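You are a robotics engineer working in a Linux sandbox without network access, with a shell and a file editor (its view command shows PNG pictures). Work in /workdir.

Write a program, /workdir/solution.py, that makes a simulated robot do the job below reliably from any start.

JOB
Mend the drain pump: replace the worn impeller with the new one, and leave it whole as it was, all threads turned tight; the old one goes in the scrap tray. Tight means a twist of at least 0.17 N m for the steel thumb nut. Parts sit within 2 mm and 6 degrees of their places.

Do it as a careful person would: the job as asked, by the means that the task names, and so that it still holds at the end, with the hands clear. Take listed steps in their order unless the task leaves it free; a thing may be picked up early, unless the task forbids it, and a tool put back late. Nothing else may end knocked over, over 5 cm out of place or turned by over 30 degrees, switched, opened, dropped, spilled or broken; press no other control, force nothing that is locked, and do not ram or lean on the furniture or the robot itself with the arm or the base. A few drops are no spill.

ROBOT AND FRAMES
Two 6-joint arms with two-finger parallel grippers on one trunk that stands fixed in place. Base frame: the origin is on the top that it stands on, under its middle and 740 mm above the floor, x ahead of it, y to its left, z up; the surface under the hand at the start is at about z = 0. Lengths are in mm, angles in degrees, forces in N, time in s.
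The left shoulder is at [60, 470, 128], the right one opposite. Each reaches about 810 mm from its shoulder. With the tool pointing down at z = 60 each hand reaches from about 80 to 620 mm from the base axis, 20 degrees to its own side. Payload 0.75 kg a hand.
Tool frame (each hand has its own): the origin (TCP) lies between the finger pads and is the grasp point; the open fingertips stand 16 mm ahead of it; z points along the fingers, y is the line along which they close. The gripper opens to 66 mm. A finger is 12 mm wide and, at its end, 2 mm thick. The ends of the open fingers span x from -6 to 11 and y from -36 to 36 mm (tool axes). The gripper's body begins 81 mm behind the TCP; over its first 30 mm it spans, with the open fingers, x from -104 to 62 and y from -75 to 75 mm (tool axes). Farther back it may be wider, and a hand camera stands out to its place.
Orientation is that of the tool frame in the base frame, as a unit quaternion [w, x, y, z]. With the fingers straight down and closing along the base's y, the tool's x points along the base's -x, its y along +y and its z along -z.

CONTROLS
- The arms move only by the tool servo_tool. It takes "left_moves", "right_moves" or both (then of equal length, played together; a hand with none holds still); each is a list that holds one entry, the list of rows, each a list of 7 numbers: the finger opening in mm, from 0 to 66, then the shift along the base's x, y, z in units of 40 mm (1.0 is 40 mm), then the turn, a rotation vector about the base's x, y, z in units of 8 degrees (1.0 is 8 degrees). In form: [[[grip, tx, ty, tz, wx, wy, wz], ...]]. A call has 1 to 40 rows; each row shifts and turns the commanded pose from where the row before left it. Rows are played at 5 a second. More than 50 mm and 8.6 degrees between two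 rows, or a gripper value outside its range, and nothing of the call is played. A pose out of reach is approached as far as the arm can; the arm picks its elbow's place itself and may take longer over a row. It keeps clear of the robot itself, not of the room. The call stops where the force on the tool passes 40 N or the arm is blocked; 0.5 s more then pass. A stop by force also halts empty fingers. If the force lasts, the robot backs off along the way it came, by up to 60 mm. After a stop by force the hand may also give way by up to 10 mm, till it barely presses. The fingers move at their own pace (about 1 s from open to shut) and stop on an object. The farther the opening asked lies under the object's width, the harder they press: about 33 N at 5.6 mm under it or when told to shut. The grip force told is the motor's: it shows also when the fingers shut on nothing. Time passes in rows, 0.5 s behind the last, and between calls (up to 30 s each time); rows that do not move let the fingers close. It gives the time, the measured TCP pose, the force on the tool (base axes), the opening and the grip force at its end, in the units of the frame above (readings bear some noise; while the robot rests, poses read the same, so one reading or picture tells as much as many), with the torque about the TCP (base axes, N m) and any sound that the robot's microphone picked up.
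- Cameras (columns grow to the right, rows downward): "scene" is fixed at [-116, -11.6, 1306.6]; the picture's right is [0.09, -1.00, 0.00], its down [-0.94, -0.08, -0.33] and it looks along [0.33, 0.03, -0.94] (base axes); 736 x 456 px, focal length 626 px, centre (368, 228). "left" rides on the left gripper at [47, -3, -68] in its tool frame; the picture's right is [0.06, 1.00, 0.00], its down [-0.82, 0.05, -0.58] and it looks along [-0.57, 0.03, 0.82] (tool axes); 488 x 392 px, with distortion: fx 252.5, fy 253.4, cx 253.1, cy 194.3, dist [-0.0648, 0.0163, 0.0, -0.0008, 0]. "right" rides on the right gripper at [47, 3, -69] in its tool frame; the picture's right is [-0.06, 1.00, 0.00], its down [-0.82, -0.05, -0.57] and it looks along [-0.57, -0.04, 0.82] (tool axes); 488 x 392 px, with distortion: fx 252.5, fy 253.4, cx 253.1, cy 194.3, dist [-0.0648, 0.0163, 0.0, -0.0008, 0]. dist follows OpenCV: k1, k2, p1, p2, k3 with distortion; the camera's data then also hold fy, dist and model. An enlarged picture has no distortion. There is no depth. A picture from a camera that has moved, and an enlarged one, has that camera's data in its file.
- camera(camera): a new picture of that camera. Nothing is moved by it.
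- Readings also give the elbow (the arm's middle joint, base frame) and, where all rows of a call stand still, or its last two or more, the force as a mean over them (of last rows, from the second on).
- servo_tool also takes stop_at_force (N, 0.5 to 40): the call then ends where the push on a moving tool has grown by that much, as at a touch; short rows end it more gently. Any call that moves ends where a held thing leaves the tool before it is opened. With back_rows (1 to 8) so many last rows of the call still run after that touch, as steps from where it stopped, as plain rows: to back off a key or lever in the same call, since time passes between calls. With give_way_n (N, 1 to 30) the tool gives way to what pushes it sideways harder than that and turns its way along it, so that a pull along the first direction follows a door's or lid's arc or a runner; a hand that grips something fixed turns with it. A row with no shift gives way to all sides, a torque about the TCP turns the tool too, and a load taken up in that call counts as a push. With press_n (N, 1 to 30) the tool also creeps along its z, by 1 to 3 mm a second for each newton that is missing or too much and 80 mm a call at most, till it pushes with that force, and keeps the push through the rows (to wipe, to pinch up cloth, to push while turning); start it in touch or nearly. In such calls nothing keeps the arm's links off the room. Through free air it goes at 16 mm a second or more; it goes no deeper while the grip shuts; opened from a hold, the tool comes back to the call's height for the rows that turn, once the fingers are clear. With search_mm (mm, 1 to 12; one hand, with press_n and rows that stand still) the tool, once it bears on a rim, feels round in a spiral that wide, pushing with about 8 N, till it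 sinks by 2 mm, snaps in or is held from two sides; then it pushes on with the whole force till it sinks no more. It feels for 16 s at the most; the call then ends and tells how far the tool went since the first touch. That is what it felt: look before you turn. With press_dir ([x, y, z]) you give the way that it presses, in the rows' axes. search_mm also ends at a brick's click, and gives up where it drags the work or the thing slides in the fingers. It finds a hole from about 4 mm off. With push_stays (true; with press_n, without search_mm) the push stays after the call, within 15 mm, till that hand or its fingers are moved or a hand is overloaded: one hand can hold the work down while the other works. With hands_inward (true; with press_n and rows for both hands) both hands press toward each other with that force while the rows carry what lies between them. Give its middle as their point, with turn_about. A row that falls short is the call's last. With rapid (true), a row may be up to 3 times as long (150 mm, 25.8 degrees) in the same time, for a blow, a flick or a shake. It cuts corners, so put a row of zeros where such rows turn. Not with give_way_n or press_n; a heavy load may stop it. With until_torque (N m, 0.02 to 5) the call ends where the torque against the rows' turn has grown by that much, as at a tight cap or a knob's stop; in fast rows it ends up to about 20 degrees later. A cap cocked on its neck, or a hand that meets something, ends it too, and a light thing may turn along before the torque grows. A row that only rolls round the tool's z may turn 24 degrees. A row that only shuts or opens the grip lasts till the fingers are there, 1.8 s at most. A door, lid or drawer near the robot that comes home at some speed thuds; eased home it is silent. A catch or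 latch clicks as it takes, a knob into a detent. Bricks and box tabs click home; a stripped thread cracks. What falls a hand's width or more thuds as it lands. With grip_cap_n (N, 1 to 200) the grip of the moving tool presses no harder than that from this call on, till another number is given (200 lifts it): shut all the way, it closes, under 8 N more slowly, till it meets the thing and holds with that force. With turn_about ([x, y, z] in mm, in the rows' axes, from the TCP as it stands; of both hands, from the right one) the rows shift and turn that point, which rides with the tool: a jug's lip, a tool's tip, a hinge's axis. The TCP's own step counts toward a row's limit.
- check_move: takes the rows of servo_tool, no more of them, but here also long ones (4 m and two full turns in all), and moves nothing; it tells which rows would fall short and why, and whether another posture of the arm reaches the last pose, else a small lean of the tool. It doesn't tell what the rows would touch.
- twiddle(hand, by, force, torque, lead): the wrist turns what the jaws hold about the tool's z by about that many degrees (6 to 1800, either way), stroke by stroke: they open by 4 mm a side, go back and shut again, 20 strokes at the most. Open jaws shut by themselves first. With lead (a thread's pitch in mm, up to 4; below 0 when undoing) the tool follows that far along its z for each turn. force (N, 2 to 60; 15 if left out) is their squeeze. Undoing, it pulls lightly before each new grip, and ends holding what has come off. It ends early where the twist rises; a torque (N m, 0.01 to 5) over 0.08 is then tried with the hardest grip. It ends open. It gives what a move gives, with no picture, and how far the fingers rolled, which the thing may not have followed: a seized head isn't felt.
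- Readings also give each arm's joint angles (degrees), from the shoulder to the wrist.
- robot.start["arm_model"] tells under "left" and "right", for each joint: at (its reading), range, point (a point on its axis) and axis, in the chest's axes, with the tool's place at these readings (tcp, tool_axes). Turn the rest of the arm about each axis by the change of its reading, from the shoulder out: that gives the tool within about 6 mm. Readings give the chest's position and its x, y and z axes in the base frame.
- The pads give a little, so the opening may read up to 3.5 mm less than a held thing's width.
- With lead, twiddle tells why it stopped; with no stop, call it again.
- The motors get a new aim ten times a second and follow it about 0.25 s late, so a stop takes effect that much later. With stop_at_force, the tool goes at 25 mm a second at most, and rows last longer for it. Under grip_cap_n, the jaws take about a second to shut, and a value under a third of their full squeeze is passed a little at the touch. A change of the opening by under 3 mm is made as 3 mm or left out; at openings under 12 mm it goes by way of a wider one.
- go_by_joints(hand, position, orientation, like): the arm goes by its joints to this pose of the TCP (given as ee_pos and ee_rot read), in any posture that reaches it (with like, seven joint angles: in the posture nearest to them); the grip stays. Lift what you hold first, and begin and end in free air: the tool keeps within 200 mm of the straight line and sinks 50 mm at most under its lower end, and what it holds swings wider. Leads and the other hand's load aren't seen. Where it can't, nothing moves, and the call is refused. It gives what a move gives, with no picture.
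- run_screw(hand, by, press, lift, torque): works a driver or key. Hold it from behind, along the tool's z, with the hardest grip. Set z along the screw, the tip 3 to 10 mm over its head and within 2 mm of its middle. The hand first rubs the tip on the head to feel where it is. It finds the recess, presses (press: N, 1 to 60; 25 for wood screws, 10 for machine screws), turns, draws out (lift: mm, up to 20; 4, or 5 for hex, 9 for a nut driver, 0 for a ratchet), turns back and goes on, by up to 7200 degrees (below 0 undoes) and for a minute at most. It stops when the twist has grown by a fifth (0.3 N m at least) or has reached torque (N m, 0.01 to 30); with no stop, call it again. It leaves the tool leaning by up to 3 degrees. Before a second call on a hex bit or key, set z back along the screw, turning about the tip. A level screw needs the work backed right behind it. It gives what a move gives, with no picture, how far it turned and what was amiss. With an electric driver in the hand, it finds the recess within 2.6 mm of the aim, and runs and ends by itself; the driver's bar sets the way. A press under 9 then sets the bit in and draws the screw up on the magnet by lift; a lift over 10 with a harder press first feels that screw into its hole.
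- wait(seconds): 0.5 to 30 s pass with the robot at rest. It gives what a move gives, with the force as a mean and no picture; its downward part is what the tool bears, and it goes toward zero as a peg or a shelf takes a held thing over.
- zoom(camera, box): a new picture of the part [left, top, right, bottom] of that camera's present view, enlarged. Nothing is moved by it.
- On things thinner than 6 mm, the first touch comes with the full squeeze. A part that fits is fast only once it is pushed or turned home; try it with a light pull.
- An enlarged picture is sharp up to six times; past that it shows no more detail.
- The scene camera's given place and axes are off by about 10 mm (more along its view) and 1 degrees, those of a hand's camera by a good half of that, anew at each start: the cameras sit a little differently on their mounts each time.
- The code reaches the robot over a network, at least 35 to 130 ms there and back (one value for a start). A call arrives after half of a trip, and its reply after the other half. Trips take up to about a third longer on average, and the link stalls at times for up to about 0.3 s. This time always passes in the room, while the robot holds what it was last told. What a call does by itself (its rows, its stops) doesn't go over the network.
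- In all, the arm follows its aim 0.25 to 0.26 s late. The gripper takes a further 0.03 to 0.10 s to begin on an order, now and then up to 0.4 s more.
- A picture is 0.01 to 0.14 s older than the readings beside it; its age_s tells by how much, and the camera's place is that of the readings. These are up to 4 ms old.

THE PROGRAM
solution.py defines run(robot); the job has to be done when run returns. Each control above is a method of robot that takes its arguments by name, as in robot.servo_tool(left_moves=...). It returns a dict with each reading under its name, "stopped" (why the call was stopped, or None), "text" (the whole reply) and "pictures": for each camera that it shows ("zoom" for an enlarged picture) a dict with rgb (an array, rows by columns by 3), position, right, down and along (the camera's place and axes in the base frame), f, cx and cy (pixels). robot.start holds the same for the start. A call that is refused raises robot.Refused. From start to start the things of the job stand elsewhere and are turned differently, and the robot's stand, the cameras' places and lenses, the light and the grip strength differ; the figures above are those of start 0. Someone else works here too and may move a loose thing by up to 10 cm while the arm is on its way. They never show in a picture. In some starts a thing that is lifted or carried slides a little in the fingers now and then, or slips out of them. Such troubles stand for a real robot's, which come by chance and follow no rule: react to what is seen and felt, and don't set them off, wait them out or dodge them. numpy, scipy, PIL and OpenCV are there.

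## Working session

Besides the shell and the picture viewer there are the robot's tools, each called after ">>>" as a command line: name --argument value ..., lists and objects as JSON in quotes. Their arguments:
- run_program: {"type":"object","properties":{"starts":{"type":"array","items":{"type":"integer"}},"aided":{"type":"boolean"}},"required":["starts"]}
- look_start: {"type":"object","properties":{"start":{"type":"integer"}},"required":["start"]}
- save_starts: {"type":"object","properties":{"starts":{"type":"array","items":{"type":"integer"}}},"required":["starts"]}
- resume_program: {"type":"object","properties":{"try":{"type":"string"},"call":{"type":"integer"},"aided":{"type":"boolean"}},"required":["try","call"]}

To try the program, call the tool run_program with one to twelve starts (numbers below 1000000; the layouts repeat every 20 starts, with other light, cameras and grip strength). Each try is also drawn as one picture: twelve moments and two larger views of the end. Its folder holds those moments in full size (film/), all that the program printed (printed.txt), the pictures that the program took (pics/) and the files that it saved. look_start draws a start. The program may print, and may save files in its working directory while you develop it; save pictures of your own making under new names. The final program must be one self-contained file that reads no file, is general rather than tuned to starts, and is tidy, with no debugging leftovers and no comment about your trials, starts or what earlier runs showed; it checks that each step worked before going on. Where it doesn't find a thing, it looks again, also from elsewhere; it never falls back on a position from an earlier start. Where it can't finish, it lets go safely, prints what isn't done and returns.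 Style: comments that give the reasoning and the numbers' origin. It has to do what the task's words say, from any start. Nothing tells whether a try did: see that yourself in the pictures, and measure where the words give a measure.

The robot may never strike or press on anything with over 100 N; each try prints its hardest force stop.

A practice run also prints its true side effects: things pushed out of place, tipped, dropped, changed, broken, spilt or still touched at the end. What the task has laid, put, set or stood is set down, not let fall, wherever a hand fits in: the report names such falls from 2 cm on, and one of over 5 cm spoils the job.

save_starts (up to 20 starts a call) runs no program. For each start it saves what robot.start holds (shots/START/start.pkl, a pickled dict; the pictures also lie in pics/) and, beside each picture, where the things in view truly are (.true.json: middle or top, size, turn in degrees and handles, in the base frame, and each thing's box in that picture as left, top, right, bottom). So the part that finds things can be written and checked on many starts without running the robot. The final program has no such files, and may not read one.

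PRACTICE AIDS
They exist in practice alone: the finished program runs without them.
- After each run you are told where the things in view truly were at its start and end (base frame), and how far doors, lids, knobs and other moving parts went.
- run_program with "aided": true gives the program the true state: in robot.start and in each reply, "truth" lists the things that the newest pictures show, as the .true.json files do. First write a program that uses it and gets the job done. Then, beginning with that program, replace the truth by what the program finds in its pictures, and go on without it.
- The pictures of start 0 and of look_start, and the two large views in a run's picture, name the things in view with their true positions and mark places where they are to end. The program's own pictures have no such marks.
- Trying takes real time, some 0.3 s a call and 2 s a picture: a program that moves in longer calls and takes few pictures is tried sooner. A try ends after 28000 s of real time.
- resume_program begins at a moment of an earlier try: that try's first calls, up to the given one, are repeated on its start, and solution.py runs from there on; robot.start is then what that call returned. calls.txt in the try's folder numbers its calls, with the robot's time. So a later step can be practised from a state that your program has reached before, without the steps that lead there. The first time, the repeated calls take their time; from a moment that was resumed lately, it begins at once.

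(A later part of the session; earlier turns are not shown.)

View /workdir/m1.png

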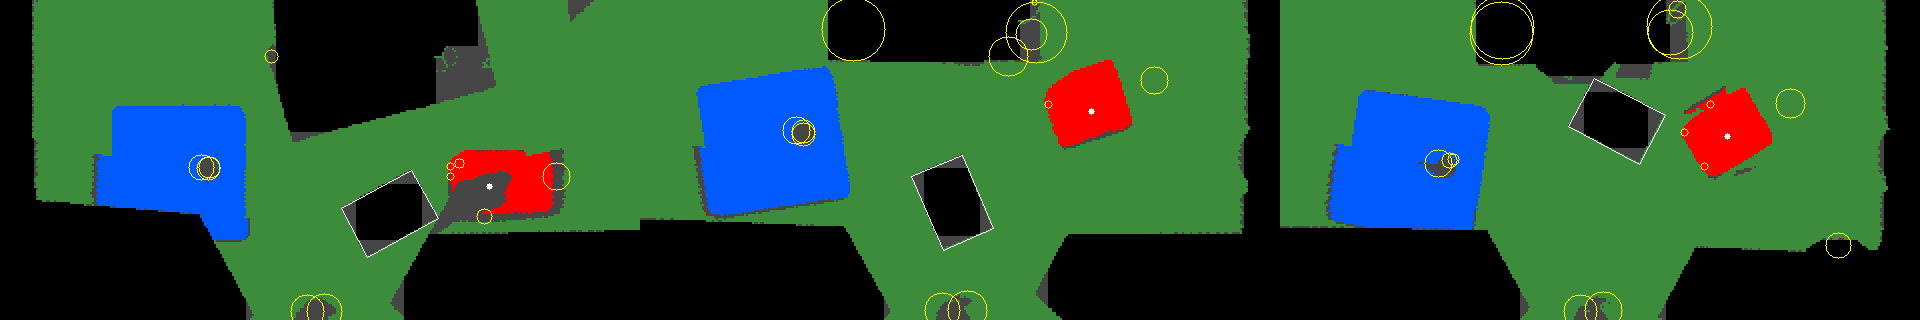

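```bash
cd /workdir && cat src/d_hand.py
```

```text
# ---------------------------------------------------------------- one arm

PINCH = np.array([0, 0, 11.0])  # the point of the tool that parts are held at, 5 mm above the fingertips
# Points of the gripper's body and camera, as given for the robot.
BODY = np.array([(x, y, z) for x in (-104, -62, -20, 21, 62) for y in (-75, -37, 0, 37, 75) for z in (-81, -111)]
                + [(x, y, -55) for x in (35, 70) for y in (-20, 20)])


class Trouble(Exception):
    """A step did not work and trying again did not help."""


class Lost(Exception):
    """The part has left the fingers, or never was between them."""


class Moved(Exception):
    """The pump is not where it was."""


def tool(point, yaw, lean=0, at=(0, 0, 0)):
    """A tool pose: fingers down, turned by yaw, then leaning about the line along which they close.

    The tool's point `at` lies at `point`. At yaw 0 the hand's camera is on the robot's side; a positive
    lean points the fingers away from it.
    """
    return pose(rot_z(yaw) @ rot([0, -lean, 0]) @ DOWN, point) @ shift(*-np.array(at, float))


class Hand:
    def __init__(self, robot, name, state):
        self.robot, self.name, self.state = robot, name, state
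        arm = robot.start["arm_model"][name]
        joints = np.array(arm["point"])
        self.shoulder = joints[1] + robot.start["chest position"]
        self.upper, self.fore = norm(joints[3] - joints[1]), norm(joints[5] - joints[3])
        self.length = norm(arm["tcp"] - joints[5])
        self.side = np.sign(self.shoulder[1])
        self.grip, self.station = 66, None
        self.droop = 8  # how far under its command the tool comes to rest
        self.aim, self.aim_known = pose(DOWN, self.read[:3, 3]), False  # the command, from which the rows count
        self.offsets = np.zeros(6)  # true joint angles less those read
        first = View(robot.start["pictures"][name])
        self.given_mount = inv(self.read) @ first.given
        self.mount = self.finger_mount = self.given_mount  # the camera in the tool's frame
        self.lens = first.f, first.centre + 0.5, first.size
        self.pads = np.zeros((2, 3))  # how far each finger sits from where it should
        self.part, self.held = None, None  # what the fingers hold, and its pose in the tool's frame

    # -------- readings and the arm's geometry

    def value(self, key):
        return self.state[f"{self.name}_{key}"]

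    @property
    def gap(self):
        return self.value("finger_gap")

    @property
    def force(self):
        return np.array(self.value("ft_force"))

    @property
    def twist(self):
        """The torque (N m) that works against a clockwise turn of the tool."""
        return -float(self.value("ft_torque") @ self.read[:3, 2])

    @property
    def read(self):
        w, x, y, z = self.value("ee_rot")
        return pose(Rotation.from_quat([x, y, z, w]).as_matrix(), self.value("ee_pos"))

    @property
    def pose(self):
        return self.corrected(self.read, self.offsets)

    def posture(self, T):
        """Wrist, elbow, the elbow's axis and the wrist's pitch axis of the elbow-up arm with its tool at T."""
        wrist = apply(T, [0, 0, -self.length])
        span = wrist - self.shoulder
        across = unit(np.cross(UP, span))
        cos = (self.upper ** 2 + span @ span - self.fore ** 2) / (2 * self.upper * norm(span))
        elbow = self.shoulder + rot(-across * np.degrees(np.arccos(min(cos, 1)))) @ unit(span) * self.upper
        return wrist, elbow, across, unit(np.cross(wrist - elbow, T[:3, 2]))

    def corrected(self, T, offsets):
        """Where the tool at T gets to when each of the six joints turns by its offset."""
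        wrist, elbow, across, pitch_axis = self.posture(T)
        joints = ((self.shoulder, UP), (self.shoulder, across), (elbow, across),
                  (wrist, unit(wrist - elbow)), (wrist, pitch_axis), (wrist, T[:3, 2]))
        for (point, axis), angle in reversed(list(zip(joints, offsets))):
            T = turn_at(rot(axis * angle), point) @ T
        return T

    def reading_for(self, T):
        aim = T
        for _ in range(3):
            aim = aim @ inv(self.corrected(aim, self.offsets)) @ T
        return aim

    def azimuth(self, point):
        return bearing(point - self.shoulder)

    def roll(self, T):
        """The last joint's angle: 0 with the camera toward the shoulder."""
        pitch_axis = self.posture(T)[3]
        return np.degrees(np.arctan2(-T[:3, 0] @ pitch_axis, T[:3, 1] @ pitch_axis))

    def spare_reach(self, T):
        """How many mm the arm could stretch further at T; below 0 where a joint would be near its end."""
        wrist, elbow, _, _ = self.posture(T)
        limits = (118 - norm(swing(unit(wrist - elbow), T[:3, 2])), norm((T[:3, 3] - self.shoulder)[:2]) - 190)
        return self.upper + self.fore - norm(wrist - self.shoulder) if min(limits) > 0 else min(limits)

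    def leaning(self, T, lean, about=PINCH):
        """T, leaning outward in the arm's plane about a point of the tool."""
        centre = apply(T, about)
        return turn_at(rot(-lean * np.cross(UP, heading(self.azimuth(centre)))), centre) @ T

    def lean_needed(self, T, spare=12, about=PINCH):
        return next((lean for lean in range(60) if self.spare_reach(self.leaning(T, lean, about)) >= spare), 60)

    def within_reach(self, T, spare=12, about=PINCH):
        return self.leaning(T, self.lean_needed(T, spare, about), about)

    def roll_range(self, T):
        """How far the wrist may roll either way at T: to 10 degrees from its ends, unless the gripper's body
        would come within 65 mm of the axis of the robot's pole."""
        def limit(sense):
            for roll in range(0, 165, 5):
                body = apply(T @ pose(rot_z(self.roll(T) - sense * (roll + 5))), BODY)
                if roll >= 45 and norm(body[:, :2], axis=1).min() < 65:
                    return sense * roll
            return sense * 165
        return limit(-1), limit(1)

    def watching(self, point, distance, roll=0):
        """A pose from which the camera sees a point that far below the tool just ahead of the fingertips."""
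        at = (-0.3 * distance, 0, distance)
        return self.within_reach(tool(point, self.azimuth(point) + roll, at=at), about=at)

    # -------- motion

    def call(self, control, **options):
        reply = getattr(self.robot, control)(**options)
        self.state.update(reply)
        return reply

    def play(self, aims, grip=None, **options):
        """Sets the grip, then leads the commanded pose through these poses; returns why it stopped, if it did."""
        if grip is not None:
            self.grip, aims = grip, [self.aim, *aims]
        rows, last = [], self.aim
        for T in aims:
            rows.append([float(self.grip), *((T[:3, 3] - last[:3, 3]) / 40).tolist(),
                         *(rotvec(T[:3, :3] @ last[:3, :3].T) / 8).tolist()])
            last = T
        for k in range(0, len(rows), 40):
            stopped = self.call("servo_tool", **{f"{self.name}_moves": [rows[k:k + 40]]}, **options)["stopped"] or ""
            if stopped:
                break
        self.aim = last
        if stopped:  # the robot has chosen a new command, somewhere near the reading
            self.aim, self.aim_known = self.read, False
        if self.part and ("left the tool" in stopped or self.gap < self.part.width - 5):
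            raise Lost
        return stopped

    def sync(self):
        """Makes the robot's command equal to aim again; go_by_joints is the one control that takes a pose."""
        if not self.aim_known:
            x, y, z, w = Rotation.from_matrix(self.aim[:3, :3]).as_quat().tolist()
            self.call("go_by_joints", hand=self.name, position=self.aim[:3, 3].tolist(), orientation=[w, x, y, z],
                      like=self.value("joint angles"))
            self.aim_known = True

    def path(self, a, b, step):
        """Poses on the straight line from a to b, with the wrist rolling the way that its range allows."""
        leans = [swing(-UP, T[:3, 2]) for T in (a, b)]
        yaws = [self.azimuth(T[:3, 3]) + wrap(bearing(-(rot(-lean) @ T[:3, 0])) - self.azimuth(T[:3, 3]))
                for T, lean in zip((a, b), leans)]
        n = int(max(norm(b[:3, 3] - a[:3, 3]) / step, (abs(yaws[1] - yaws[0]) + norm(leans[1] - leans[0])) / 8)) + 1
        return [pose(rot(leans[0] + s * (leans[1] - leans[0])) @ rot_z(yaws[0] + s * (yaws[1] - yaws[0])) @ DOWN,
                     a[:3, 3] + s * (b[:3, 3] - a[:3, 3])) for s in np.arange(1, n + 1) / n]

    def move(self, *targets, step=25, **options):
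        """Moves the tool through these true poses."""
        self.station = None
        stops = [self.aim] + [shift(z=self.droop) @ self.reading_for(T) for T in targets]
        return self.play([T for a, b in zip(stops, stops[1:]) for T in self.path(a, b, step)], **options)

    def travel(self, target, level, **options):
        """Goes up, across with the pinch at least at this level, and down to target."""
        ends = [self.corrected(shift(z=-self.droop) @ self.aim, self.offsets), target]
        tops = [self.within_reach(shift(z=max(0, level - apply(T, PINCH)[2])) @ T, spare=8) for T in ends]
        if self.move(*tops, target, step=35, **options) and norm(self.error(target)[0]) > 25:
            raise Trouble(f"the {self.name} arm's way is blocked")
        if self.aim_known:
            self.droop = np.clip((self.aim - self.read)[2, 3], 0, 15)
        self.sync()

    def overlook(self, inward):
        """Holds the camera 400 mm over the table, turned so many degrees from ahead toward the middle."""
        yaw = -self.side * inward
        if self.station != inward:
            self.travel(tool(self.shoulder + 250 * heading(yaw) + 220 * UP, yaw, 15), 200)
            self.station = inward

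    def park(self):
        self.overlook(15)

    def nudge(self, offset, turn=(0, 0, 0), about=PINCH, rows=1, **options):
        """Shifts and turns the commanded pose (in the base's axes, about a point of the tool)."""
        centre = apply(self.aim, about)
        return self.play([shift(*(s * np.array(offset, float))) @ turn_at(rot(s * np.array(turn, float)), centre)
                          @ self.aim for s in np.arange(1, rows + 1) / rows], **options)

    def spin(self, angle, rise=0, step=23.9, **options):
        """Rolls the last joint (clockwise from above if positive); such rows allow 24 degrees and 0.4 mm."""
        n = int(max(abs(angle) / step, abs(rise) / 0.39)) + 1
        return self.play([self.aim @ pose(rot_z(angle * s), (0, 0, -rise * s)) for s in np.arange(1, n + 1) / n],
                         **options)

    def spin_to(self, roll, **options):
        return self.spin(self.roll(self.aim) - roll, **options)

    def wiggle(self, offset, angle, circle=0):
        """Shifts the command while the held part turns to and fro about its own axis and, with circle, feels
        round on a spiral that wide. Sliding one way takes away most of the friction across it."""
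        n = 4 * max(int(np.ceil(angle / 8)), 4 if circle else 1)
        return self.play([shift(*(s * offset + circle * np.sin(np.pi * s) * heading(720 * s))) @ self.aim
                          @ turn_at(rot(self.held[:3, 2] * angle * (1 - 4 * abs((s + 0.25) % 1 - 0.5))), self.held[:3, 3])
                          for s in np.arange(1, n + 1) / n])

    def error(self, target, point=PINCH):
        """The shift of a point of the tool and the turn that would bring the tool to target."""
        now = self.pose
        return apply(target, point) - apply(now, point), rotvec(target[:3, :3] @ now[:3, :3].T)

    def trim(self, target, point=PINCH, within=(1.5, 2.5, 1.5), tries=6):
        """Brings a point of the tool to its place at target, within so many mm sideways and in height and
        so many degrees.

        Friction holds each joint until the command has moved some mm on and then lets it jump, so only
        what is out of bounds is corrected, and by 0.6 of its size.
        """
        for _ in range(tries):
            offset, turn = self.error(target, point)
            out = np.array([norm(offset[:2]), abs(offset[2]), norm(turn)]) > within
            if not out.any():
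                break
            self.nudge(0.6 * offset * out[[0, 0, 1]], 0.6 * turn * out[2], point)
        if _: note("trim", _, *self.error(target, point))  # DBG

    def set_grip(self, opening, **options):
        self.play([self.aim], opening, **options)
        return self.gap

    # -------- the hand's camera

    def camera_pose(self):
        return self.pose @ self.mount

    def finger_outline(self, finger, gap):
        sign = (1, -1)[finger]
        return (FINGERTIP + [0, gap / 2, 0]) * [1, sign, 1] + self.pads[finger]

    def look(self, points=None, margin=12):
        """A picture enlarged to hold these points of the base frame, or the whole view."""
        if points is None:
            picture = self.robot.camera(camera=self.name)["pictures"][self.name]
        else:
            f, centre, size = self.lens
            seen = apply(inv(self.camera_pose()), points)
            box = zoom_box(centre + f * seen[:, :2] / np.maximum(seen[:, 2:], 10), size, margin)
            picture = self.robot.zoom(camera=self.name, box=box)["pictures"]["zoom"]
        view = View(picture)
        view.read, view.gap, view.pose = self.read, self.gap, self.camera_pose()
        for finger in (0, 1):
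            corners = view.pixel(apply(inv(self.mount), self.finger_outline(finger, self.gap)))
            ends = [corners[tip] + 3000 * unit(corners[end] - corners[tip]) for tip, end in ((1, 0), (3, 4))]
            polygon = np.round(np.vstack([ends[0], corners[1:4], ends[1]])).astype(np.int32)
            cv2.fillPoly(view.blocked, [polygon], 1)
            cv2.polylines(view.blocked, [polygon], True, 1, int(2.4 * view.f / 90) + 3)  # 1.2 mm all round
        return view

    def see_fingers(self):
        """Finds the camera's true place on the hand from the fingertips at two openings."""
        views = []
        for opening in (30, 58):
            self.set_grip(opening)
            views.append(self.look(apply(self.pose, [[x, y, 8] for x in (-25, 25) for y in (-44, 44)])))
        spots = [(i, s) for i, n in enumerate((12, 1, 8, 12)) for s in (np.arange(n) + 1) / (n + 1)]

        def outline(view, finger, offset):
            corners = self.finger_outline(finger, view.gap) - self.pads[finger]
            points = np.array([corners[i] + s * (corners[i + 1] - corners[i]) for i, s in spots])
            pixels = view.pixel(apply(inv(self.given_mount), points + np.asarray(offset)[..., None, :]))
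            corners = view.pixel(apply(inv(self.given_mount), corners))
            along = unit(np.diff(corners, axis=0))[[i for i, _ in spots]]
            return pixels, along[:, ::-1] * [-1, 1] * (1, -1)[finger]  # the normals point outward

        # The mount is some 6 mm off, and more along the view: three times that is searched for the place
        # where the outlines are dark inside and light outside.
        grid = np.mgrid[-18:18.1:1.2, -18:18.1:1.2, -28:28.1:4].reshape(3, -1).T @ self.given_mount[:3, :3].T
        score = 0
        for view in views:
            grey = cv2.GaussianBlur(np.log(view.rgb.max(2).astype(np.float32) + 8), (0, 0), 1.5)
            for finger in (0, 1):
                pixels, normals = outline(view, finger, grid)
                contrast = view.sample(pixels + 5 * normals, grey) - view.sample(pixels - 5 * normals, grey)
                score = score + np.clip(contrast, -0.4, 0.4).mean(1)
        x = np.r_[grid[np.argmax(score)], np.zeros(6)]
        for reach in (9, 5, 3):
            found = []
            for view in views:
                for finger in (0, 1):
                    pixels, normals = outline(view, finger, x[:3] + x[3:].reshape(2, 3)[finger])
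                    offsets, strength = view.edges_across(pixels, normals, reach, 1)
                    found.append((view, finger, pixels + offsets * normals, strength[:, 0] > 6))

            def misses(x):
                # Fingers sit about 0.6 mm off each and have a little play, worth 2 px.
                parts = [x[3:] / 0.6]
                for view, finger, edge, valid in found:
                    pixels, normals = outline(view, finger, x[:3] + x[3:].reshape(2, 3)[finger])
                    parts.append(((pixels - edge) * normals).sum(1)[valid] / 2)
                return np.concatenate(parts)
            result = least_squares(misses, x, loss="soft_l1")
            x = result.x
        self.finger_mount = shift(*-x[:3]) @ self.given_mount
        self.mount, self.pads = self.finger_mount, x[3:].reshape(2, 3)
        note("fingers", (np.abs(result.fun[6:]) < 1).sum() / (4 * len(spots)), -x[:3], x[3:], view=views[0])  # DBG
        return (np.abs(result.fun[6:]) < 1).sum() > 0.7 * 4 * len(spots)

    def calibrate(self, sightings, pump):
        """Fits the joints' offsets, the camera's mount and the pump's place to sightings of the pump.

        A sighting is a pose as read and the pump's pose in the camera's frame. The spreads allowed are
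        those given for the robot: the wrist's joints err by degrees, the big joints by half a degree.
        """
        tip = np.array([0, 0, 16.0])

        def unpack(x):
            mount = shift(*x[6:9]) @ turn_at(rot(x[9:12]), tip) @ self.finger_mount
            return x[:6], mount, pose(rot_z(bearing(pump[:3, 0]) + x[14]), (*(pump[:2, 3] + x[12:14]), 0))

        def misses(x):
            offsets, mount, place = unpack(x)
            parts = [x / [0.5, 0.5, 0.5, 3, 3, 3, 0.6, 0.5, 0.8, 0.5, 0.5, 0.5, 200, 200, 50]]
            for read, seen in sightings:
                T = self.corrected(read, offsets) @ mount @ seen
                blur = max(1, norm(seen[:3, 3]) / 300) ** 2  # a far sighting tells less
                parts.append((apply(T, 100 * UP) - apply(place, 100 * UP)) / (0.6 * blur))
                parts.append(rotvec(T[:3, :3] @ place[:3, :3].T) / [0.2, 0.2, 0.4] / blur)
            return np.concatenate(parts)
        result = least_squares(misses, np.zeros(15))
        self.offsets, self.mount, place = unpack(result.x)
        return place, float(np.sqrt(np.mean(result.fun[15:] ** 2)))
```

```bash
cd /workdir && cat src/e_job.py
```

```text
# ---------------------------------------------------------------- the parts, and seeing them

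PUMP_BOX = [(x, y, z) for x in (-80, 80) for y, z in ((-55, 0), (55, 0), (0, 112))]
THREAD = 6  # a nut comes free 6 mm above its seat, after six turns
FOUND = 0.55  # a right fit finds 0.6 to 0.95 of a model's edges, a wrong one up to 0.45


class Part:
    """A loose part. seat: where its foot sits in the pump's frame. entry: how far above that it first meets
    the pump. pinch, width, squeeze: at what height, across how many mm and how hard it is held."""

    def __init__(self, name, solids, seat, entry, pinch, width, squeeze, radius, wiggle, push):
        self.name, self.solids, self.seat, self.entry = name, solids, np.array(seat, float), entry
        self.pinch, self.width, self.squeeze, self.radius = pinch, width, squeeze, radius
        self.wiggle, self.push = wiggle, push  # by how many degrees and N it is helped into its seat
        self.round = solids is not COVER
        self.fitted, self.rise = True, 0  # on the pump, and how far above its seat
        self.pose = None  # where it stands while it is off the pump
        self.hand, self.spot = None, None  # the hand that takes it off and fits it, and its place meanwhile

    def box(self, T, margin=0):
        r = self.radius + margin
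        return apply(T, [(x, y, z) for x in (-r, r) for y in (-r, r) for z in (0, self.pinch + 12)])


class Bench:
    """What is known of the things on the table, and the looking that keeps it true."""

    def __init__(self, robot):
        state = dict(robot.start)
        self.left, self.right = self.hands = [Hand(robot, name, state) for name in ("left", "right")]
        self.nuts = [Part("thumb nut", NUT, (x, 0, 95.3), 16.1, 12, 23, 33, 12, 7, 5) for x in (-STUD, STUD)]
        self.cover = Part("cover", COVER, (0, 0, 89.2), 22.2, 35, 29, 33, 72, 1.2, 5)
        self.strainer = Part("strainer", STRAINER, (0, 0, 82.1), 4.1, 19, 39, 14, 30, 7, 5)  # thin plastic
        self.worn, self.new = (Part(name, IMPELLER, (0, 0, 68.2), 15.5, 22, 15, 33, 24, 40, 11)
                               for name in ("worn impeller", "new impeller"))
        self.new.fitted = False
        self.parts = [*self.nuts, self.cover, self.strainer, self.worn, self.new]
        self.pump = self.table = self.tray = None

    def home(self, part, above=0):
        return self.pump @ shift(*(part.seat + above * UP))

    def place(self, part):
        return self.home(part, part.rise) if part.fitted else part.pose

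    def pump_solids(self, without=None):
        return MOTOR + [solid.moved(part.seat + part.rise * UP) for part in self.parts
                        if part.fitted and part is not without for solid in part.solids]

    def make_room(self, hand):
        for other in self.hands:
            if other is not hand:
                other.park()

    def carried(self, hand):
        return [(hand.part.solids, hand.pose @ hand.held)] if hand.part else []

    # -------- from high up

    def find_pump(self, hand, inward):
        """Looks for the pump round its last place and at whatever is as yellow as its coils. Returns the
        picture and the pose, or None. The leaflet's drawings of it fit by up to 0.55, so 0.7 is asked."""
        def guesses():
            if self.pump is not None:
                yield self.pump[:3, 3] + 30 * UP, 110, [self.pump @ pose(rot_z(yaw)) for yaw in range(-30, 31, 6)]
            whole = hand.look()
            for pixel, _ in blobs(colour_masks(whole.rgb)["yellow"], 5)[:4]:
                coils, eye = whole.on_plane(pixel, COILS[2]), whole.pose[:3, 3]
                if min(norm(coils - other.shoulder) for other in self.hands) < 680:
                    # Until it is calibrated, the camera's aim is up to 7 degrees off, and so the distance by 12 %.
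                    yield coils, 15, [pose(rot_z(yaw), eye + k * (coils - eye)) @ shift(*-COILS)
                                      for k in (0.88, 1, 1.12) for yaw in range(0, 360, 6)]
        self.make_room(hand)
        hand.overlook(inward if self.pump is None else inward - 55 - hand.side * hand.azimuth(self.pump[:3, 3]))
        solids, others = self.pump_solids(), self.carried(hand)
        for middle, radius, poses in guesses():
            r = radius / 2 + 85
            view = hand.look(middle + [(x, y, z) for x in (-r, r) for y in (-r, r) for z in (-30, 70)], 4)
            T, score = best(fit(view, solids, T, (14, 10, 8, 6, 4, 3, 2), others, (40, 8), 60 * UP)
                            for T in search(view, solids, poses, radius, others, step=3, count=5))
            if T is not None: note("found", score, middle, T[:3, 3], bearing(T[:3, 0]), tilt(T), view=view, items=[(solids, T)])  # DBG
            if score >= 0.7:
                return view, T
        return None

    def calibrate(self, hand, view, T):
        """Learns the hand's errors from this and four closer sightings of the pump. Returns the pump's pose,
        or None if they disagree."""
        solids, sightings = self.pump_solids(), [(view.read, inv(view.pose) @ T)]
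        pump, misfit = hand.calibrate(sightings, T)
        further = max(0, 0.7 * (norm((pump[:3, 3] - hand.shoulder)[:2]) - 540))  # a leaning hand keeps off
        for distance, roll in ((140, 0), (100, -70), (100, 70), (90, 0)):
            hand.travel(hand.watching(apply(pump, 100 * UP), distance + further, roll), 0)
            view = hand.look(apply(pump, PUMP_BOX), 25)
            turned = [pump @ pose(rot_z(yaw)) for yaw in (-8, -4, 0, 4, 8)]
            T, score = best(fit(view, solids, T, (12, 8, 6, 4, 3, 2), (), (20, 8), 90 * UP)
                            for T in [pump] + search(view, solids, turned, 40, step=2, count=2))
            note("cal", score, apply(T, 100 * UP) - apply(pump, 100 * UP), rotvec(T[:3, :3] @ pump[:3, :3].T), view=view, items=[(solids, T)])  # DBG
            if score < FOUND:
                return None
            sightings.append((view.read, inv(view.pose) @ T))
            pump, misfit = hand.calibrate(sightings, pump)
        note("calibrated", misfit, hand.offsets, (hand.mount - hand.given_mount)[:3, 3], pump[:3, 3], bearing(pump[:3, 0]))  # DBG
        return pump if misfit < 1.5 else None

    def calibrate_hands(self):
        for hand in self.hands:
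            for inward in (15, 35, 55):  # another background helps where the fingers show badly
                hand.overlook(inward)
                if hand.see_fingers():
                    break
            else:
                raise Trouble(f"the {hand.name} camera does not show its fingers")
            hand.park()
        pumps = {}
        for inward in (55, 55, 35, 75):  # the coils may face away from the first hand
            for hand in self.hands:
                found = hand not in pumps and self.find_pump(hand, inward)
                pump = self.calibrate(hand, *found) if found else None
                if pump is not None:
                    self.pump = pumps[hand] = pump
        if len(pumps) < 2:
            raise Trouble("the pump is not to be seen")

        # One hand's sightings can't tell the error of its first joint, but the two hands have to agree.
        def turned(angles):
            return [turn_at(rot_z(a), hand.shoulder) @ pumps[hand] for a, hand in zip(angles, pumps)]

        def misses(angles):
            apart = inv(turned(angles)[0]) @ turned(angles)[1]
            return np.r_[angles / 0.7, apart[:2, 3] / 2, bearing(apart[:3, 0]) / 0.7]
        angles = least_squares(misses, np.zeros(2)).x
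        note("tie", angles, misses(angles))  # DBG
        if norm(misses(angles)) < 6:  # else the pump was moved between the two
            self.pump = turned(angles)[1]
            for hand, angle in zip(pumps, angles):
                hand.offsets[0] += angle

    def survey(self):
        """Maps the table anew and finds the scrap tray."""
        self.table, trays = Table(), []
        for hand in sorted(self.hands, key=lambda hand: hand.station == 15):
            self.make_room(hand)
            for inward in (65, 15):
                hand.overlook(inward)
                view, others = hand.look(), [(self.pump_solids(), self.pump), *self.carried(hand)]
                self.table.add(view, others)
                trays.append(find_tray(view, (320, -250), 250, others))
        self.tray = best(trays)[0]

    # -------- from close by

    def see_pump(self, hand, without=None):
        """Refreshes the pump's pose as this hand sees it from where it is. A part whose height is in doubt
        is left out of the fit."""
        view, solids, others = hand.look(apply(self.pump, PUMP_BOX)), self.pump_solids(without), self.carried(hand)
        if without:
            others.append((without.solids, self.home(without, without.rise)))

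        def refine(T):
            return fit(view, solids, T, (10, 6, 4, 3, 2), others, (8, 8, 2, 0.5, 0.5, 5), 90 * UP)
        T, score = refine(self.pump)
        if score < 0.75:
            turned = [self.pump @ pose(rot_z(yaw)) for yaw in range(-12, 13, 3)]
            T, score = best([(T, score), *map(refine, search(view, solids, turned, 30, others))])
        note("pump", score, apply(T, 100 * UP) - apply(self.pump, 100 * UP), rotvec(T[:3, :3] @ self.pump[:3, :3].T), view=view, items=[(solids, T), *others])  # DBG
        if score < FOUND:
            raise Moved
        self.pump = T
        return view

    def see_fitted(self, hand, part):
        """Measures how far above its seat a part stands on the pump."""
        view = self.see_pump(hand, part)
        others = [(self.pump_solids(part), self.pump)]
        T, score = best(fit(view, part.solids, self.home(part, z), (4, 3, 2), others, (0.4, 0.4, 3, 2, 2, 1))
                        for z in np.arange(0, part.entry + 2, 2.5))
        T = inv(self.home(part)) @ T
        note("fitted", part.name, score, T[:3, 3], tilt(T), view=view, items=[(part.solids, self.home(part) @ T), *others])  # DBG
        if score < FOUND:
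            raise Lost
        part.rise = max(0, T[2, 3])
        return part.rise, tilt(T)

    def see_held(self, hand):
        """Refreshes the held part's pose in the fingers, where it may have slid."""
        part = hand.part
        view = hand.look(part.box(hand.pose @ hand.held, 3))
        view.pose = hand.mount  # so the fit is in the tool's frame, where the pads centre the part in y
        held, score = fit(view, part.solids, hand.held, (24, 14, 8, 5, 3, 2), slack=(4, 1, 4, 1.5, 5, 5),
                          pivot=part.pinch * UP)
        note("held", score, apply(held, part.pinch * UP), swing(-UP, held[:3, 2]), view=view, items=[(part.solids, held)])  # DBG
        if score >= FOUND:
            hand.held = held
        return score >= FOUND

    def see_loose(self, hand, part, radius):
        """Looks for a part that stands within radius of where it was."""
        view = hand.look(part.box(part.pose, radius))
        poses = [part.pose]
        if not part.round:
            poses = [T @ pose(rot_z(yaw)) for T in search(view, part.solids[:3], poses, radius)
                     for yaw in range(-90, 90, 3)]
        T, score = best(fit(view, part.solids, T, (8, 5, 3, 2), slack=(5, 5, 2, 1, 1, 5))
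                        for T in search(view, part.solids, poses, radius if part.round else 2))
        if T is not None: note("loose", part.name, score, T[:3, 3], T[:3, 3] - part.pose[:3, 3], view=view, items=[(part.solids, T)])  # DBG
        if score >= FOUND:
            part.pose = upright(T)
        return score >= FOUND

    def see(self, hand, part, radius):
        if part.fitted:
            self.see_pump(hand)
        elif not self.see_loose(hand, part, radius):
            raise Lost
```

```bash
cd /workdir && cat src/f_work.py; cat dev/hook.py dev/log.py dev/e19.py dev/t2.py dev/off.py dev/lay.py
```

```text
# ---------------------------------------------------------------- the work

class Job(Bench):

    # -------- who does what, and where the parts wait

    def hand_for(self, point):
        return min(self.hands, key=lambda hand: norm(point - hand.shoulder))

    def clear(self, T, low):
        """Whether the gripper's body at T keeps off the pole, the pump's upper half and the leaflet."""
        body = apply(T, BODY)
        x, y, z = apply(inv(self.pump), body).T
        over_pump = np.hypot(np.maximum(np.abs(x) - 50, 0), y)
        known = self.table.at(low, body) | (body[:, 0] < 200) | (over_pump < 110)
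        return norm(body[:, :2], axis=1).min() > 75 and ((over_pump > 52) | (z > 155)).all() and known.all()

    def free_spot(self, part, helper=None):
        """The place on the bare mat, nearest to the pump, where the part's own hand can stand it with the
        fingers straight down, and a helper can too if it leans."""
        room, low = self.table.room(), self.table.low()
        spots = self.table.POINTS[::2, ::2].reshape(-1, 3)
        spots = spots[self.table.at(room, spots) > max(part.radius, part.width / 2 + 15) + 14]
        spots = spots[np.abs(norm((spots - part.hand.shoulder)[:, :2], axis=1) - 410) < 150]
        for other in self.parts:
            for taken in (other.spot, None if other.fitted or other.pose is None else other.pose[:3, 3]):
                if other is not part and taken is not None:  # 35 mm between two parts leave room for a finger
                    spots = spots[norm(spots - taken, axis=1) > part.radius + other.radius + 35]
        cost = norm(spots - (helper.shoulder if helper else self.pump[:3, 3]), axis=1)
        for spot in spots[np.argsort(cost)]:
            pinch = spot + part.pinch * UP
            poses = [hand.within_reach(tool(pinch, hand.azimuth(spot), at=PINCH), spare=25)
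                     for hand in (part.hand, helper) if hand]
            if all(self.clear(T, low) and tilt(T) > 135 for T in poses):
                return spot
        raise Trouble(f"there is no free place for the {part.name}")

    def plan(self):
        """The nearer hand does the work, but a nut that it can't reach upright is the other hand's."""
        main = self.hand_for(self.pump[:3, 3])
        for part in self.parts:
            seat = self.home(part)[:3, 3]
            part.hand = main if norm((seat - main.shoulder)[:2]) < 540 else self.hand_for(seat)
        passed = self.worn if main is self.left else self.new
        passed.spot = self.free_spot(passed, self.right if main is self.left else self.left)
        for part in (self.cover, self.strainer, *self.nuts):
            part.spot = self.free_spot(part)
        note("plan", self.tray, [(p.name, p.hand.name, p.spot) for p in self.parts])  # DBG

    # -------- taking and setting down

    def level(self, hand):
        """The pinch's height at which the fingers, or what they hold, pass 25 mm over the pump."""
        return (137 if self.cover.fitted else 112) + 25 + (hand.part.pinch if hand.part else 5)

    def grasp(self, hand, part, to):
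        """The tool's pose for taking a part, such that the arm reaches the part's next pose too."""
        at = self.place(part)
        here, there = (apply(T, part.pinch * UP) for T in (at, to))
        lean = max(hand.lean_needed(tool(point, hand.azimuth(point), at=PINCH), spare=8) for point in (here, there))
        yaw = hand.azimuth(here)
        if not part.round and not part.fitted:  # the wrist is to be straight where the cover's turn matters
            yaw += wrap(hand.azimuth(there) + bearing(at[:3, 0]) - bearing(to[:3, 0]) - yaw, 180)
        return tool(here, yaw, lean, PINCH)

    def reach_for(self, hand, part, to):
        """Brings the open fingers round a part, with a look from 75 mm and one from 20 mm above it."""
        self.make_room(hand)
        hand.travel(hand.watching(apply(self.place(part), part.pinch * UP), 75), self.level(hand))
        self.see(hand, part, 30)
        above = shift(z=20) @ self.grasp(hand, part, to)
        hand.move(above, grip=part.width + 17)
        hand.trim(above, within=(2, 5, 2))
        self.see(hand, part, 8)
        grasp = self.grasp(hand, part, to)
        hand.nudge(hand.error(grasp)[0], rows=3)
        hand.trim(grasp)

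    def close_on(self, hand, part):
        if abs(hand.set_grip(0, grip_cap_n=part.squeeze) - part.width) > 2.5:
            raise Lost
        hand.part, hand.held = part, inv(hand.pose) @ self.place(part)

    def lift(self, hand, height):
        hand.part.fitted = False
        hand.nudge(height * UP, rows=int(height / 7) + 1)
        self.see_held(hand)

    def let_go(self, hand):
        part, hand.part = hand.part, None
        hand.set_grip(part.width + 14)

    def pick(self, hand, part, to):
        self.reach_for(hand, part, to)
        self.close_on(hand, part)
        self.lift(hand, part.entry + 15 if part.fitted else 25)

    def standing(self, hand, point):
        """The tool's pose, with the wrist straight, that holds its part upright with the foot at this point."""
        turn = rot_z(hand.azimuth(point) - bearing(-hand.pose[:3, 0]))
        return pose(turn @ upright(hand.pose @ hand.held)[:3, :3], point) @ inv(hand.held)

    def put_down(self, hand, point):
        """Stands the held part on a level surface at this point."""
        part = hand.part
        hand.travel(hand.within_reach(self.standing(hand, point + 25 * UP), spare=3), self.level(hand))
        self.see_held(hand)
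        hand.move(self.standing(hand, point + 12 * UP))
        hand.trim(self.standing(hand, point + 12 * UP), within=(6, 6, 2.5))
        for _ in range(3):
            # 4 mm beyond makes up for the arm's lag; the arm is soft, so that presses with some 3 N.
            above = (hand.pose @ hand.held)[2, 3] - point[2]
            note("down", above, hand.force)  # DBG
            if above < 1.5:
                break
            hand.nudge(-(above + 4) * UP, rows=int(above / 5) + 1)
        part.pose = upright(hand.pose @ hand.held)
        part.pose[2, 3] = point[2]
        self.let_go(hand)

    # -------- fitting

    def goal(self, hand, above):
        """The tool's pose that holds its part upright this far above its seat, with the wrist's roll kept."""
        part = hand.part
        home, now = self.home(part, above), hand.pose @ hand.held
        yaw = bearing(now[:3, 0]) - bearing(home[:3, 0]) + hand.azimuth(home[:3, 3]) - hand.azimuth(now[:3, 3])
        return home @ pose(rot_z(yaw if part.round else 180 * round(yaw / 180))) @ inv(hand.held)

    def off_axis(self, hand):
        """The held part's height over its seat, and the shift and turn that would bring it onto its axis."""
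        above = (inv(self.home(hand.part)) @ hand.pose @ hand.held)[2, 3]
        return (above, *hand.error(self.goal(hand, above), hand.held[:3, 3]))

    def line_up(self, hand):
        """Steers the part to within 0.7 mm of its axis while it comes down to 3 mm above the entry. Joints
        that keep moving the same way don't stick, and the chamfers take up 1.3 mm."""
        for _ in range(12):
            above, offset, turn = self.off_axis(hand)
            clearance = above - hand.part.entry
            if clearance < 6 and norm(offset[:2]) < 0.7 and norm(turn) < 1:
                break
            hand.nudge(0.6 * offset - np.clip(0.6 * (clearance - 3), -3, 7) * UP, 0.6 * turn * (norm(turn) > 0.6),
                       hand.held[:3, 3])
        note("lined", _, above, offset, turn, hand.force)  # DBG

    def ease_in(self, hand, rest):
        """Wiggles the part down until it is rest above its seat; False if it won't go.

        The arm gives about 0.7 N for each mm that the command lies beyond it, so the push is bounded both by
        the force that is read and by that lead.
        """
        part, free = hand.part, hand.force[2]
        above, offset, _ = self.off_axis(hand)
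        lead = stalls = 0
        while stalls < (5 if above > rest + 2 else 1 if part.push < 10 else 2):
            entered, force = above < part.entry - 2.5, hand.force
            down = min(7, max(above - rest, 0) + 4, 6 + 2 * part.push - lead) * (force[2] - free < part.push)
            # Beyond the 6 N that friction can account for, a sideways force is given way to.
            aside = 0.6 * offset * (not entered) + 0.4 * unit(force * [1, 1, 0]) * max(0, norm(force[:2]) - 6)
            hand.wiggle(aside - down * UP, part.wiggle, 0 if entered or stalls < 2 else 1 + stalls)
            before, (above, offset, _) = above, self.off_axis(hand)
            lead += down - (before - above)
            stalls = stalls + 1 if before - above < 0.7 else 0
            note("ease", above, offset[:2], hand.force, down, lead, stalls)  # DBG
        hand.nudge(max(0, lead - 3) * UP)
        return above <= rest + 2

    def insert(self, hand):
        """Puts the held part into its place on the pump and lets go of it."""
        part = hand.part
        rest = THREAD if part in self.nuts else 0
        hand.travel(hand.within_reach(self.goal(hand, part.entry + 18), spare=2), self.level(hand))
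        for _ in range(5):
            self.see_pump(hand)
            self.see_held(hand)
            self.line_up(hand)
            if self.ease_in(hand, rest):
                part.fitted, part.rise = True, rest
                return self.let_go(hand)
            self.pull(hand, part.entry + 15)
        raise Trouble(f"the {part.name} does not go into its place")

    def pull(self, hand, height):
        """Draws the held part up to this height over its seat. The impeller sits so tight on its shaft that a
        straight pull would lift the pump, so it is twisted off."""
        if hand.part.solids is IMPELLER:
            ends = hand.roll_range(hand.pose)
            for sweep in range(16):
                if self.off_axis(hand)[0] > hand.part.entry + 1:
                    break
                hand.spin_to(0.85 * ends[sweep % 2], rise=4 * (hand.force[2] > -7))
                note("pull", self.off_axis(hand)[0], hand.force)  # DBG
            hand.spin_to(0)
        rise = height - self.off_axis(hand)[0] + 5
        hand.nudge(rise * UP, rows=int(abs(rise) / 7) + 1)

    # -------- the nuts

    def stroke(self, hand, nut, start, end, squeeze, press=0):
        """Rolls the open fingers back to start, shuts them on the nut and turns it to end."""
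        hand.spin_to(start, grip=nut.width + 12)
        for looked in (False, True):
            offset = apply(self.place(nut), nut.pinch * UP) - apply(hand.pose, PINCH)
            if looked or norm(offset[:2]) < 3:
                break
            self.see_pump(hand)
        hand.trim(shift(*offset) @ hand.pose, within=(2.5, 3, 9))
        turns = (end - start) / 360  # the pitch is 1 mm
        hand.spin_to(end, rise=turns - press, grip=0, grip_cap_n=squeeze)
        nut.rise = np.clip(nut.rise + turns, 0, THREAD)
        note("stroke", offset, hand.gap, hand.twist, hand.force, nut.rise)  # DBG
        if abs(hand.gap - nut.width) > 2.5:
            raise Lost

    def unscrew(self, hand, nut):
        self.reach_for(hand, nut, self.home(nut, nut.entry + 5))
        low, high = hand.roll_range(hand.pose)
        for k in range(int((THREAD + 1.2 - nut.rise) * 360 / (high - low)) + 1):
            self.stroke(hand, nut, low, high, 10 if k else 33)
        hand.spin_to(0, grip=nut.width + 12)
        self.see_fitted(hand, nut)
        hand.trim(self.grasp(hand, nut, self.home(nut, nut.entry + 5)), within=(2, 2, 3))
        self.close_on(hand, nut)
        self.lift(hand, nut.entry + 10)


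# ======== dev hooks
import os, pickle, time, copyreg
np.set_printoptions(precision=2, suppress=True, linewidth=200)
import builtins
say=builtins.print
_LOG=[]
def print(*a):
    if not _LOG: _LOG.append(open('log.txt','w',buffering=1))
    say(*a,file=_LOG[0])
class Rec:
    me=None
    def __init__(s, robot): s.r=robot; s.start=robot.start; s.Refused=robot.Refused; s.n=0; s.clock=0; s.truth=robot.start.get('truth'); Rec.me=s
    def __getattr__(s, k):
        def f(**kw):
            r=getattr(s.r,k)(**kw); s.n+=1; s.clock=r.get('clock',s.clock)
            if r.get('truth'): s.truth=r['truth']
            e=[l for l in extra(r) if 'as much as was asked' not in l] if not r.get('pictures') else []
            if e: print('   [%d %s]'%(s.n,k),' | '.join(e)[:260])
            return r
        return f
VIEWS=[]
def keep(view,tag,**kw):
    d={k:v for k,v in view.__dict__.items() if k!='image'}; d.update(kw,tag=tag); VIEWS.append(d)
def overlay(view,items,name=None,sc=2):
    im=cv2.resize(view.rgb,None,fx=sc,fy=sc,interpolation=cv2.INTER_CUBIC)
    for k,(solids,T) in enumerate(items):
        _,px,_=match(view,solids,T,[o for j,o in enumerate(items) if j!=k],spacing=3)
        for u in np.round((px+.5)*sc-.5).astype(int): im[u[1],u[0]]=[(255,0,255),(255,255,0),(255,0,0),(0,255,255)][k%4]
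    if name: cv2.imwrite(name+'.jpg',im[...,::-1],[cv2.IMWRITE_JPEG_QUALITY,93])
    return im
def note(tag,*a,view=None,items=()):
    n=Rec.me.n if Rec.me else 0
    print(n,'%.0f'%Rec.me.clock if Rec.me else '',tag,*[round(float(x),2) if isinstance(x,(float,np.floating)) else x for x in a])
    if view is not None and Rec.me:
        os.makedirs('v',exist_ok=True); overlay(view,items,'v/%04d_%s'%(n,tag),1)
        d={k:v for k,v in view.__dict__.items() if k!='image'}; d.update(tag=tag,poses=[T for _,T in items]); pickle.dump(d,open('v/%04d_%s.pkl'%(n,tag),'wb'))
def true_thing(robot,name): return [t for t in robot.truth or [] if t['name']==name and 'centre' in t]
def tt(robot,name): return [(t['centre'],t['yaw'],t['tilt']) for t in true_thing(robot,name)]
def show(h,t=''):
    T=h.pose; print('  ',t,'n',h.robot.n,'p',T[:3,3],'lean',swing(-UP,T[:3,2])[:2],'F',h.value('ft_force'),'T',h.value('ft_torque'),'gap',h.gap,h.value('gripper_force'),'roll %.1f'%h.roll(h.read))
def extra(r): return [l for l in r['text'].split('\n') if not l.startswith(('left_','right_','chest','clock','head pan','left j','right j'))]
SOLIDS=('IMPELLER','STRAINER','COVER','NUT')
def save_job(job,name):
    ix=lambda p: None if p is None else job.parts.index(p)
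    d=dict(n=Rec.me.n,state={k:v for k,v in job.left.state.items() if k!='pictures'},
        hands=[dict({k:v for k,v in h.__dict__.items() if k not in('robot','state')},part=ix(h.part)) for h in job.hands],
        parts=[{k:v for k,v in p.__dict__.items() if k in('fitted','pose','rise','spot')}|{'hand':p.hand and p.hand.name} for p in job.parts],
        job={k:v for k,v in job.__dict__.items() if k not in('robot','left','right','hands','parts','nuts','cover','strainer','worn','new','table')},table=job.table and job.table.__dict__)
    pickle.dump(d,open('ck_%s.pkl'%name,'wb')); print('CKPT',name,Rec.me.n)
def load_job(robot,path,start=8):
    d=pickle.load(open(path,'rb')); now=robot.start; robot.start=pickle.load(open('/workdir/shots/%d/start.pkl'%(start%20),'rb'))
    job=Job(robot); robot.start=now; robot.n=d['n']; st=job.left.state; st.update(d['state']); st.update(now)
    for h,x in zip(job.hands,d['hands']):
        h.__dict__.update(x); h.part=None if x.get('part') is None else job.parts[x['part']]
    for p,x in zip(job.parts,d.get('parts',[])): p.__dict__.update(x); p.hand=x.get('hand') and getattr(job,x['hand'])
    if d.get('table'): job.table=Table(); job.table.__dict__.update(d['table'])
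    job.__dict__.update(d.get('job',{})); print('resume off',norm(np.array(d['state']['left_ee_pos'])-st['left_ee_pos']))
    return job,d
def map_picture(job,name='map'):
    t=job.table; im=np.zeros((*t.mat.shape,3),np.uint8); im[t.low()]=(70,70,70); im[t.blue]=(255,90,0); im[t.red]=(0,0,255); im[t.mat]=(60,140,60)
    im=cv2.resize(im,None,fx=2,fy=2,interpolation=cv2.INTER_NEAREST); P=lambda p:(int((p[1]+640)/2),int(p[0]/2))
    for p,a in t.things: cv2.circle(im,P(p),int(np.sqrt(a/np.pi)/2),(0,255,255),1)
    for p in job.parts:
        if p.spot is not None: cv2.circle(im,P(p.spot),int(p.radius/2),(255,255,255) if p.hand is job.left else (255,0,255),1)
    cv2.polylines(im,[np.array([P(p) for p in apply(job.pump,[(-80,-55,0),(80,-55,0),(80,55,0),(-80,55,0)])])],True,(255,255,255),1)
    if job.tray is not None: cv2.circle(im,P(job.tray),3,(255,255,255),-1)
    cv2.imwrite(name+'.png',im[::-1,::-1])
def guarded(f):
    def run(robot):
        import traceback
        try: f(robot)
        except Exception: t=traceback.format_exc(); print(t); say('\n'.join(l[:160] for l in t.split('\n') if l.startswith('  File') or l[:1].isalpha() or l[:1]=='<')[-500:])
    return run
def rel(job,h,tag):
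    T=inv(job.home(h.part))@h.pose@h.held
    print('  ',h.robot.n,tag,T[:3,3],'tilt',swing(UP,T[:3,2])[:2],'yaw %.1f'%bearing(T[:3,0]),'F',h.value('ft_force'),'t',h.state['clock']); return T[2,3]
@guarded
def run(robot):
    robot=Rec(robot); job=Job(robot); t0=time.time()
    job.calibrate_hands(); job.survey(); save_job(job,'survey'); print(job.pump[:3,3],bearing(job.pump[:3,0]),tt(robot,'pump cover'),job.tray,tt(robot,'scrap tray'),tt(robot,'new impeller'),[(p[:2],a) for p,a in job.table.things],time.time()-t0)
    try: job.plan()
    finally: map_picture(job)
    nut=max(job.nuts,key=lambda n:max(norm((job.home(n)[:3,3]-n.hand.shoulder)[:2])-560,200-norm(job.home(n)[:2,3]))); h=nut.hand
    job.reach_for(h,nut,job.home(nut,nut.entry+5)); lo,hi=h.roll_range(h.pose); print(h.name,'range',lo,hi,'lean',180-tilt(h.pose)); save_job(job,'at_nut')
    for s in (1,-1):
        r=robot.check_move(**{h.name+'_moves':[[[40,0,0,0,*(h.aim[:3,2]*s*15/8).tolist()]]*11]})
    h.spin_to(-30); h.set_grip(0,grip_cap_n=33); print('t',h.twist)
    for k in range(5): h.spin(-3); print('  break',h.roll(h.aim).round(1),h.roll(h.read).round(1),h.twist)
    for k in range(2): job.stroke(h,nut,lo,hi,10)
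    h.spin_to(0,grip=35); job.see_fitted(h,nut); print(tt(robot,'steel thumb nut'),tt(robot,'pump motor'))
    for k in range(4):
        job.stroke(h,nut,hi,lo,10)
        if h.twist>0.13: break
    h.spin_to(0,grip=35); job.see_fitted(h,nut); print(tt(robot,'steel thumb nut'),tt(robot,'pump motor'))
    for cap in (10,15,22,33):
        h.spin_to(30,grip=35); h.set_grip(0,grip_cap_n=cap); print('cap',cap,h.gap,h.value('gripper_force'),h.twist)
        for k in (4,4,8,24):
            h.spin(k,step=8.1); print('     roll',h.roll(h.aim).round(1),h.roll(h.read).round(1),round(h.twist,3),h.force)
        h.set_grip(35); h.look(); print(tt(robot,'steel thumb nut'),tt(robot,'pump motor'))
    h.park(); print(time.time()-t0)
exec(open('/workdir/dev/off.py').read())
class R:
    start=pickle.load(open('/workdir/shots/13/start.pkl','rb'))
job=Job(R()); job.pump=pose(rot_z(-61),(221,-143,0)); job.table=Table(); t0=time.time()
for n in ('scene','left','right'):
    v=View(R.start['pictures'][n]); o=[(job.pump_solids(),job.pump)]
    job.table.add(v,o); print(find_tray(v,(320,-250),250,o),time.time()-t0)
job.tray=None
job.plan(); print(time.time()-t0,job.table.things); map_picture(job,'/workdir/m1')
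h=job.right; print(h.roll_range(tool((178,0,107),h.azimuth(np.array([178,0,0])),at=PINCH)))
import sys,glob
exec(''.join(open(f).read() for f in sorted(glob.glob('/workdir/src/[a-f]_*.py'))+['/workdir/dev/hook.py']))
print=say
def loadview(f):
    d=pickle.load(open(f,'rb')); v=View.__new__(View); v.__dict__.update(d); v.image=cv2.GaussianBlur(16*np.sqrt(v.rgb.astype(np.float32)+4),(0,0),0.7); return v
import json,numpy as np,glob,cv2
def layout(i):
    T={}
    for f in glob.glob('/workdir/shots/%d/pics/*.true.json'%i):
        d=json.load(open(f))
        for t in (d if isinstance(d,list) else d['things']):
            if 'centre' in t:
                T.setdefault(t['name'],[])
                if t['centre'] not in [u['centre'] for u in T[t['name']]]: T[t['name']].append(t)
    return T
if __name__=='__main__':
    ims=[]
    for i in range(20):
        T=layout(i); im=np.full((330,460,3),255,np.uint8); s=0.38
        P=lambda p:(int(230-p[1]*s),int(290-p[0]*s))
        for n,c in (('pump leaflet',(120,120,120)),('pump parts tray',(255,0,0)),('scrap tray',(0,0,255)),('pump motor',(0,0,0))):
            for t in T.get(n,[]):
                a=np.radians(t['yaw']); R=np.array([[np.cos(a),-np.sin(a)],[np.sin(a),np.cos(a)]])
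                pts=[P(np.array(t['centre'][:2])+R@(np.array(t['size'][:2])/2*k)) for k in ((1,1),(1,-1),(-1,-1),(-1,1))]
                cv2.polylines(im,[np.array(pts)],True,c,1)
        for n,r in (('steel thumb nut',12),('new impeller',23)):
            for t in T.get(n,[]): cv2.circle(im,P(t['centre']),int(r*s),(0,140,0),1)
        for y in (470,-470): cv2.circle(im,P((60,y)),int(572*s),(200,200,0),1); cv2.circle(im,P((60,y)),int(100*s),(0,0,0),1)
        cv2.circle(im,P((0,0)),int(40*s),(0,0,0),-1); cv2.putText(im,str(i),(5,20),0,.7,(0,0,0),2); ims.append(im)
        L=T['pump leaflet'][0]; a=np.radians(L['yaw']); ny=np.array([-np.sin(a),np.cos(a)]); nx=np.array([np.cos(a),np.sin(a)])
        c=np.array(T['pump cover'][0]['centre'][:2]); a=np.radians(T['pump cover'][0]['yaw']); nuts=[c+k*60*np.array([np.cos(a),np.sin(a)]) for k in(-1,1)]
        print(i,'leaflet foot dist',[int(-(n-L['centre'][:2])@ny-96) for n in nuts+[c]],'side',[int((n-L['centre'][:2])@nx) for n in nuts],'pole',[int(np.hypot(*n)) for n in nuts],'L',[int(np.hypot(*(n-(60,470)))) for n in nuts+[c]],'R',[int(np.hypot(*(n-(60,-470)))) for n in nuts+[c]],[k for k in T if k not in('pump leaflet','pump parts tray','scrap tray','pump motor','steel thumb nut','new impeller','pump cover','lint strainer')])
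    cv2.imwrite('/workdir/m1.png',np.vstack([np.hstack(ims[k:k+4]) for k in range(0,20,4)]))
```

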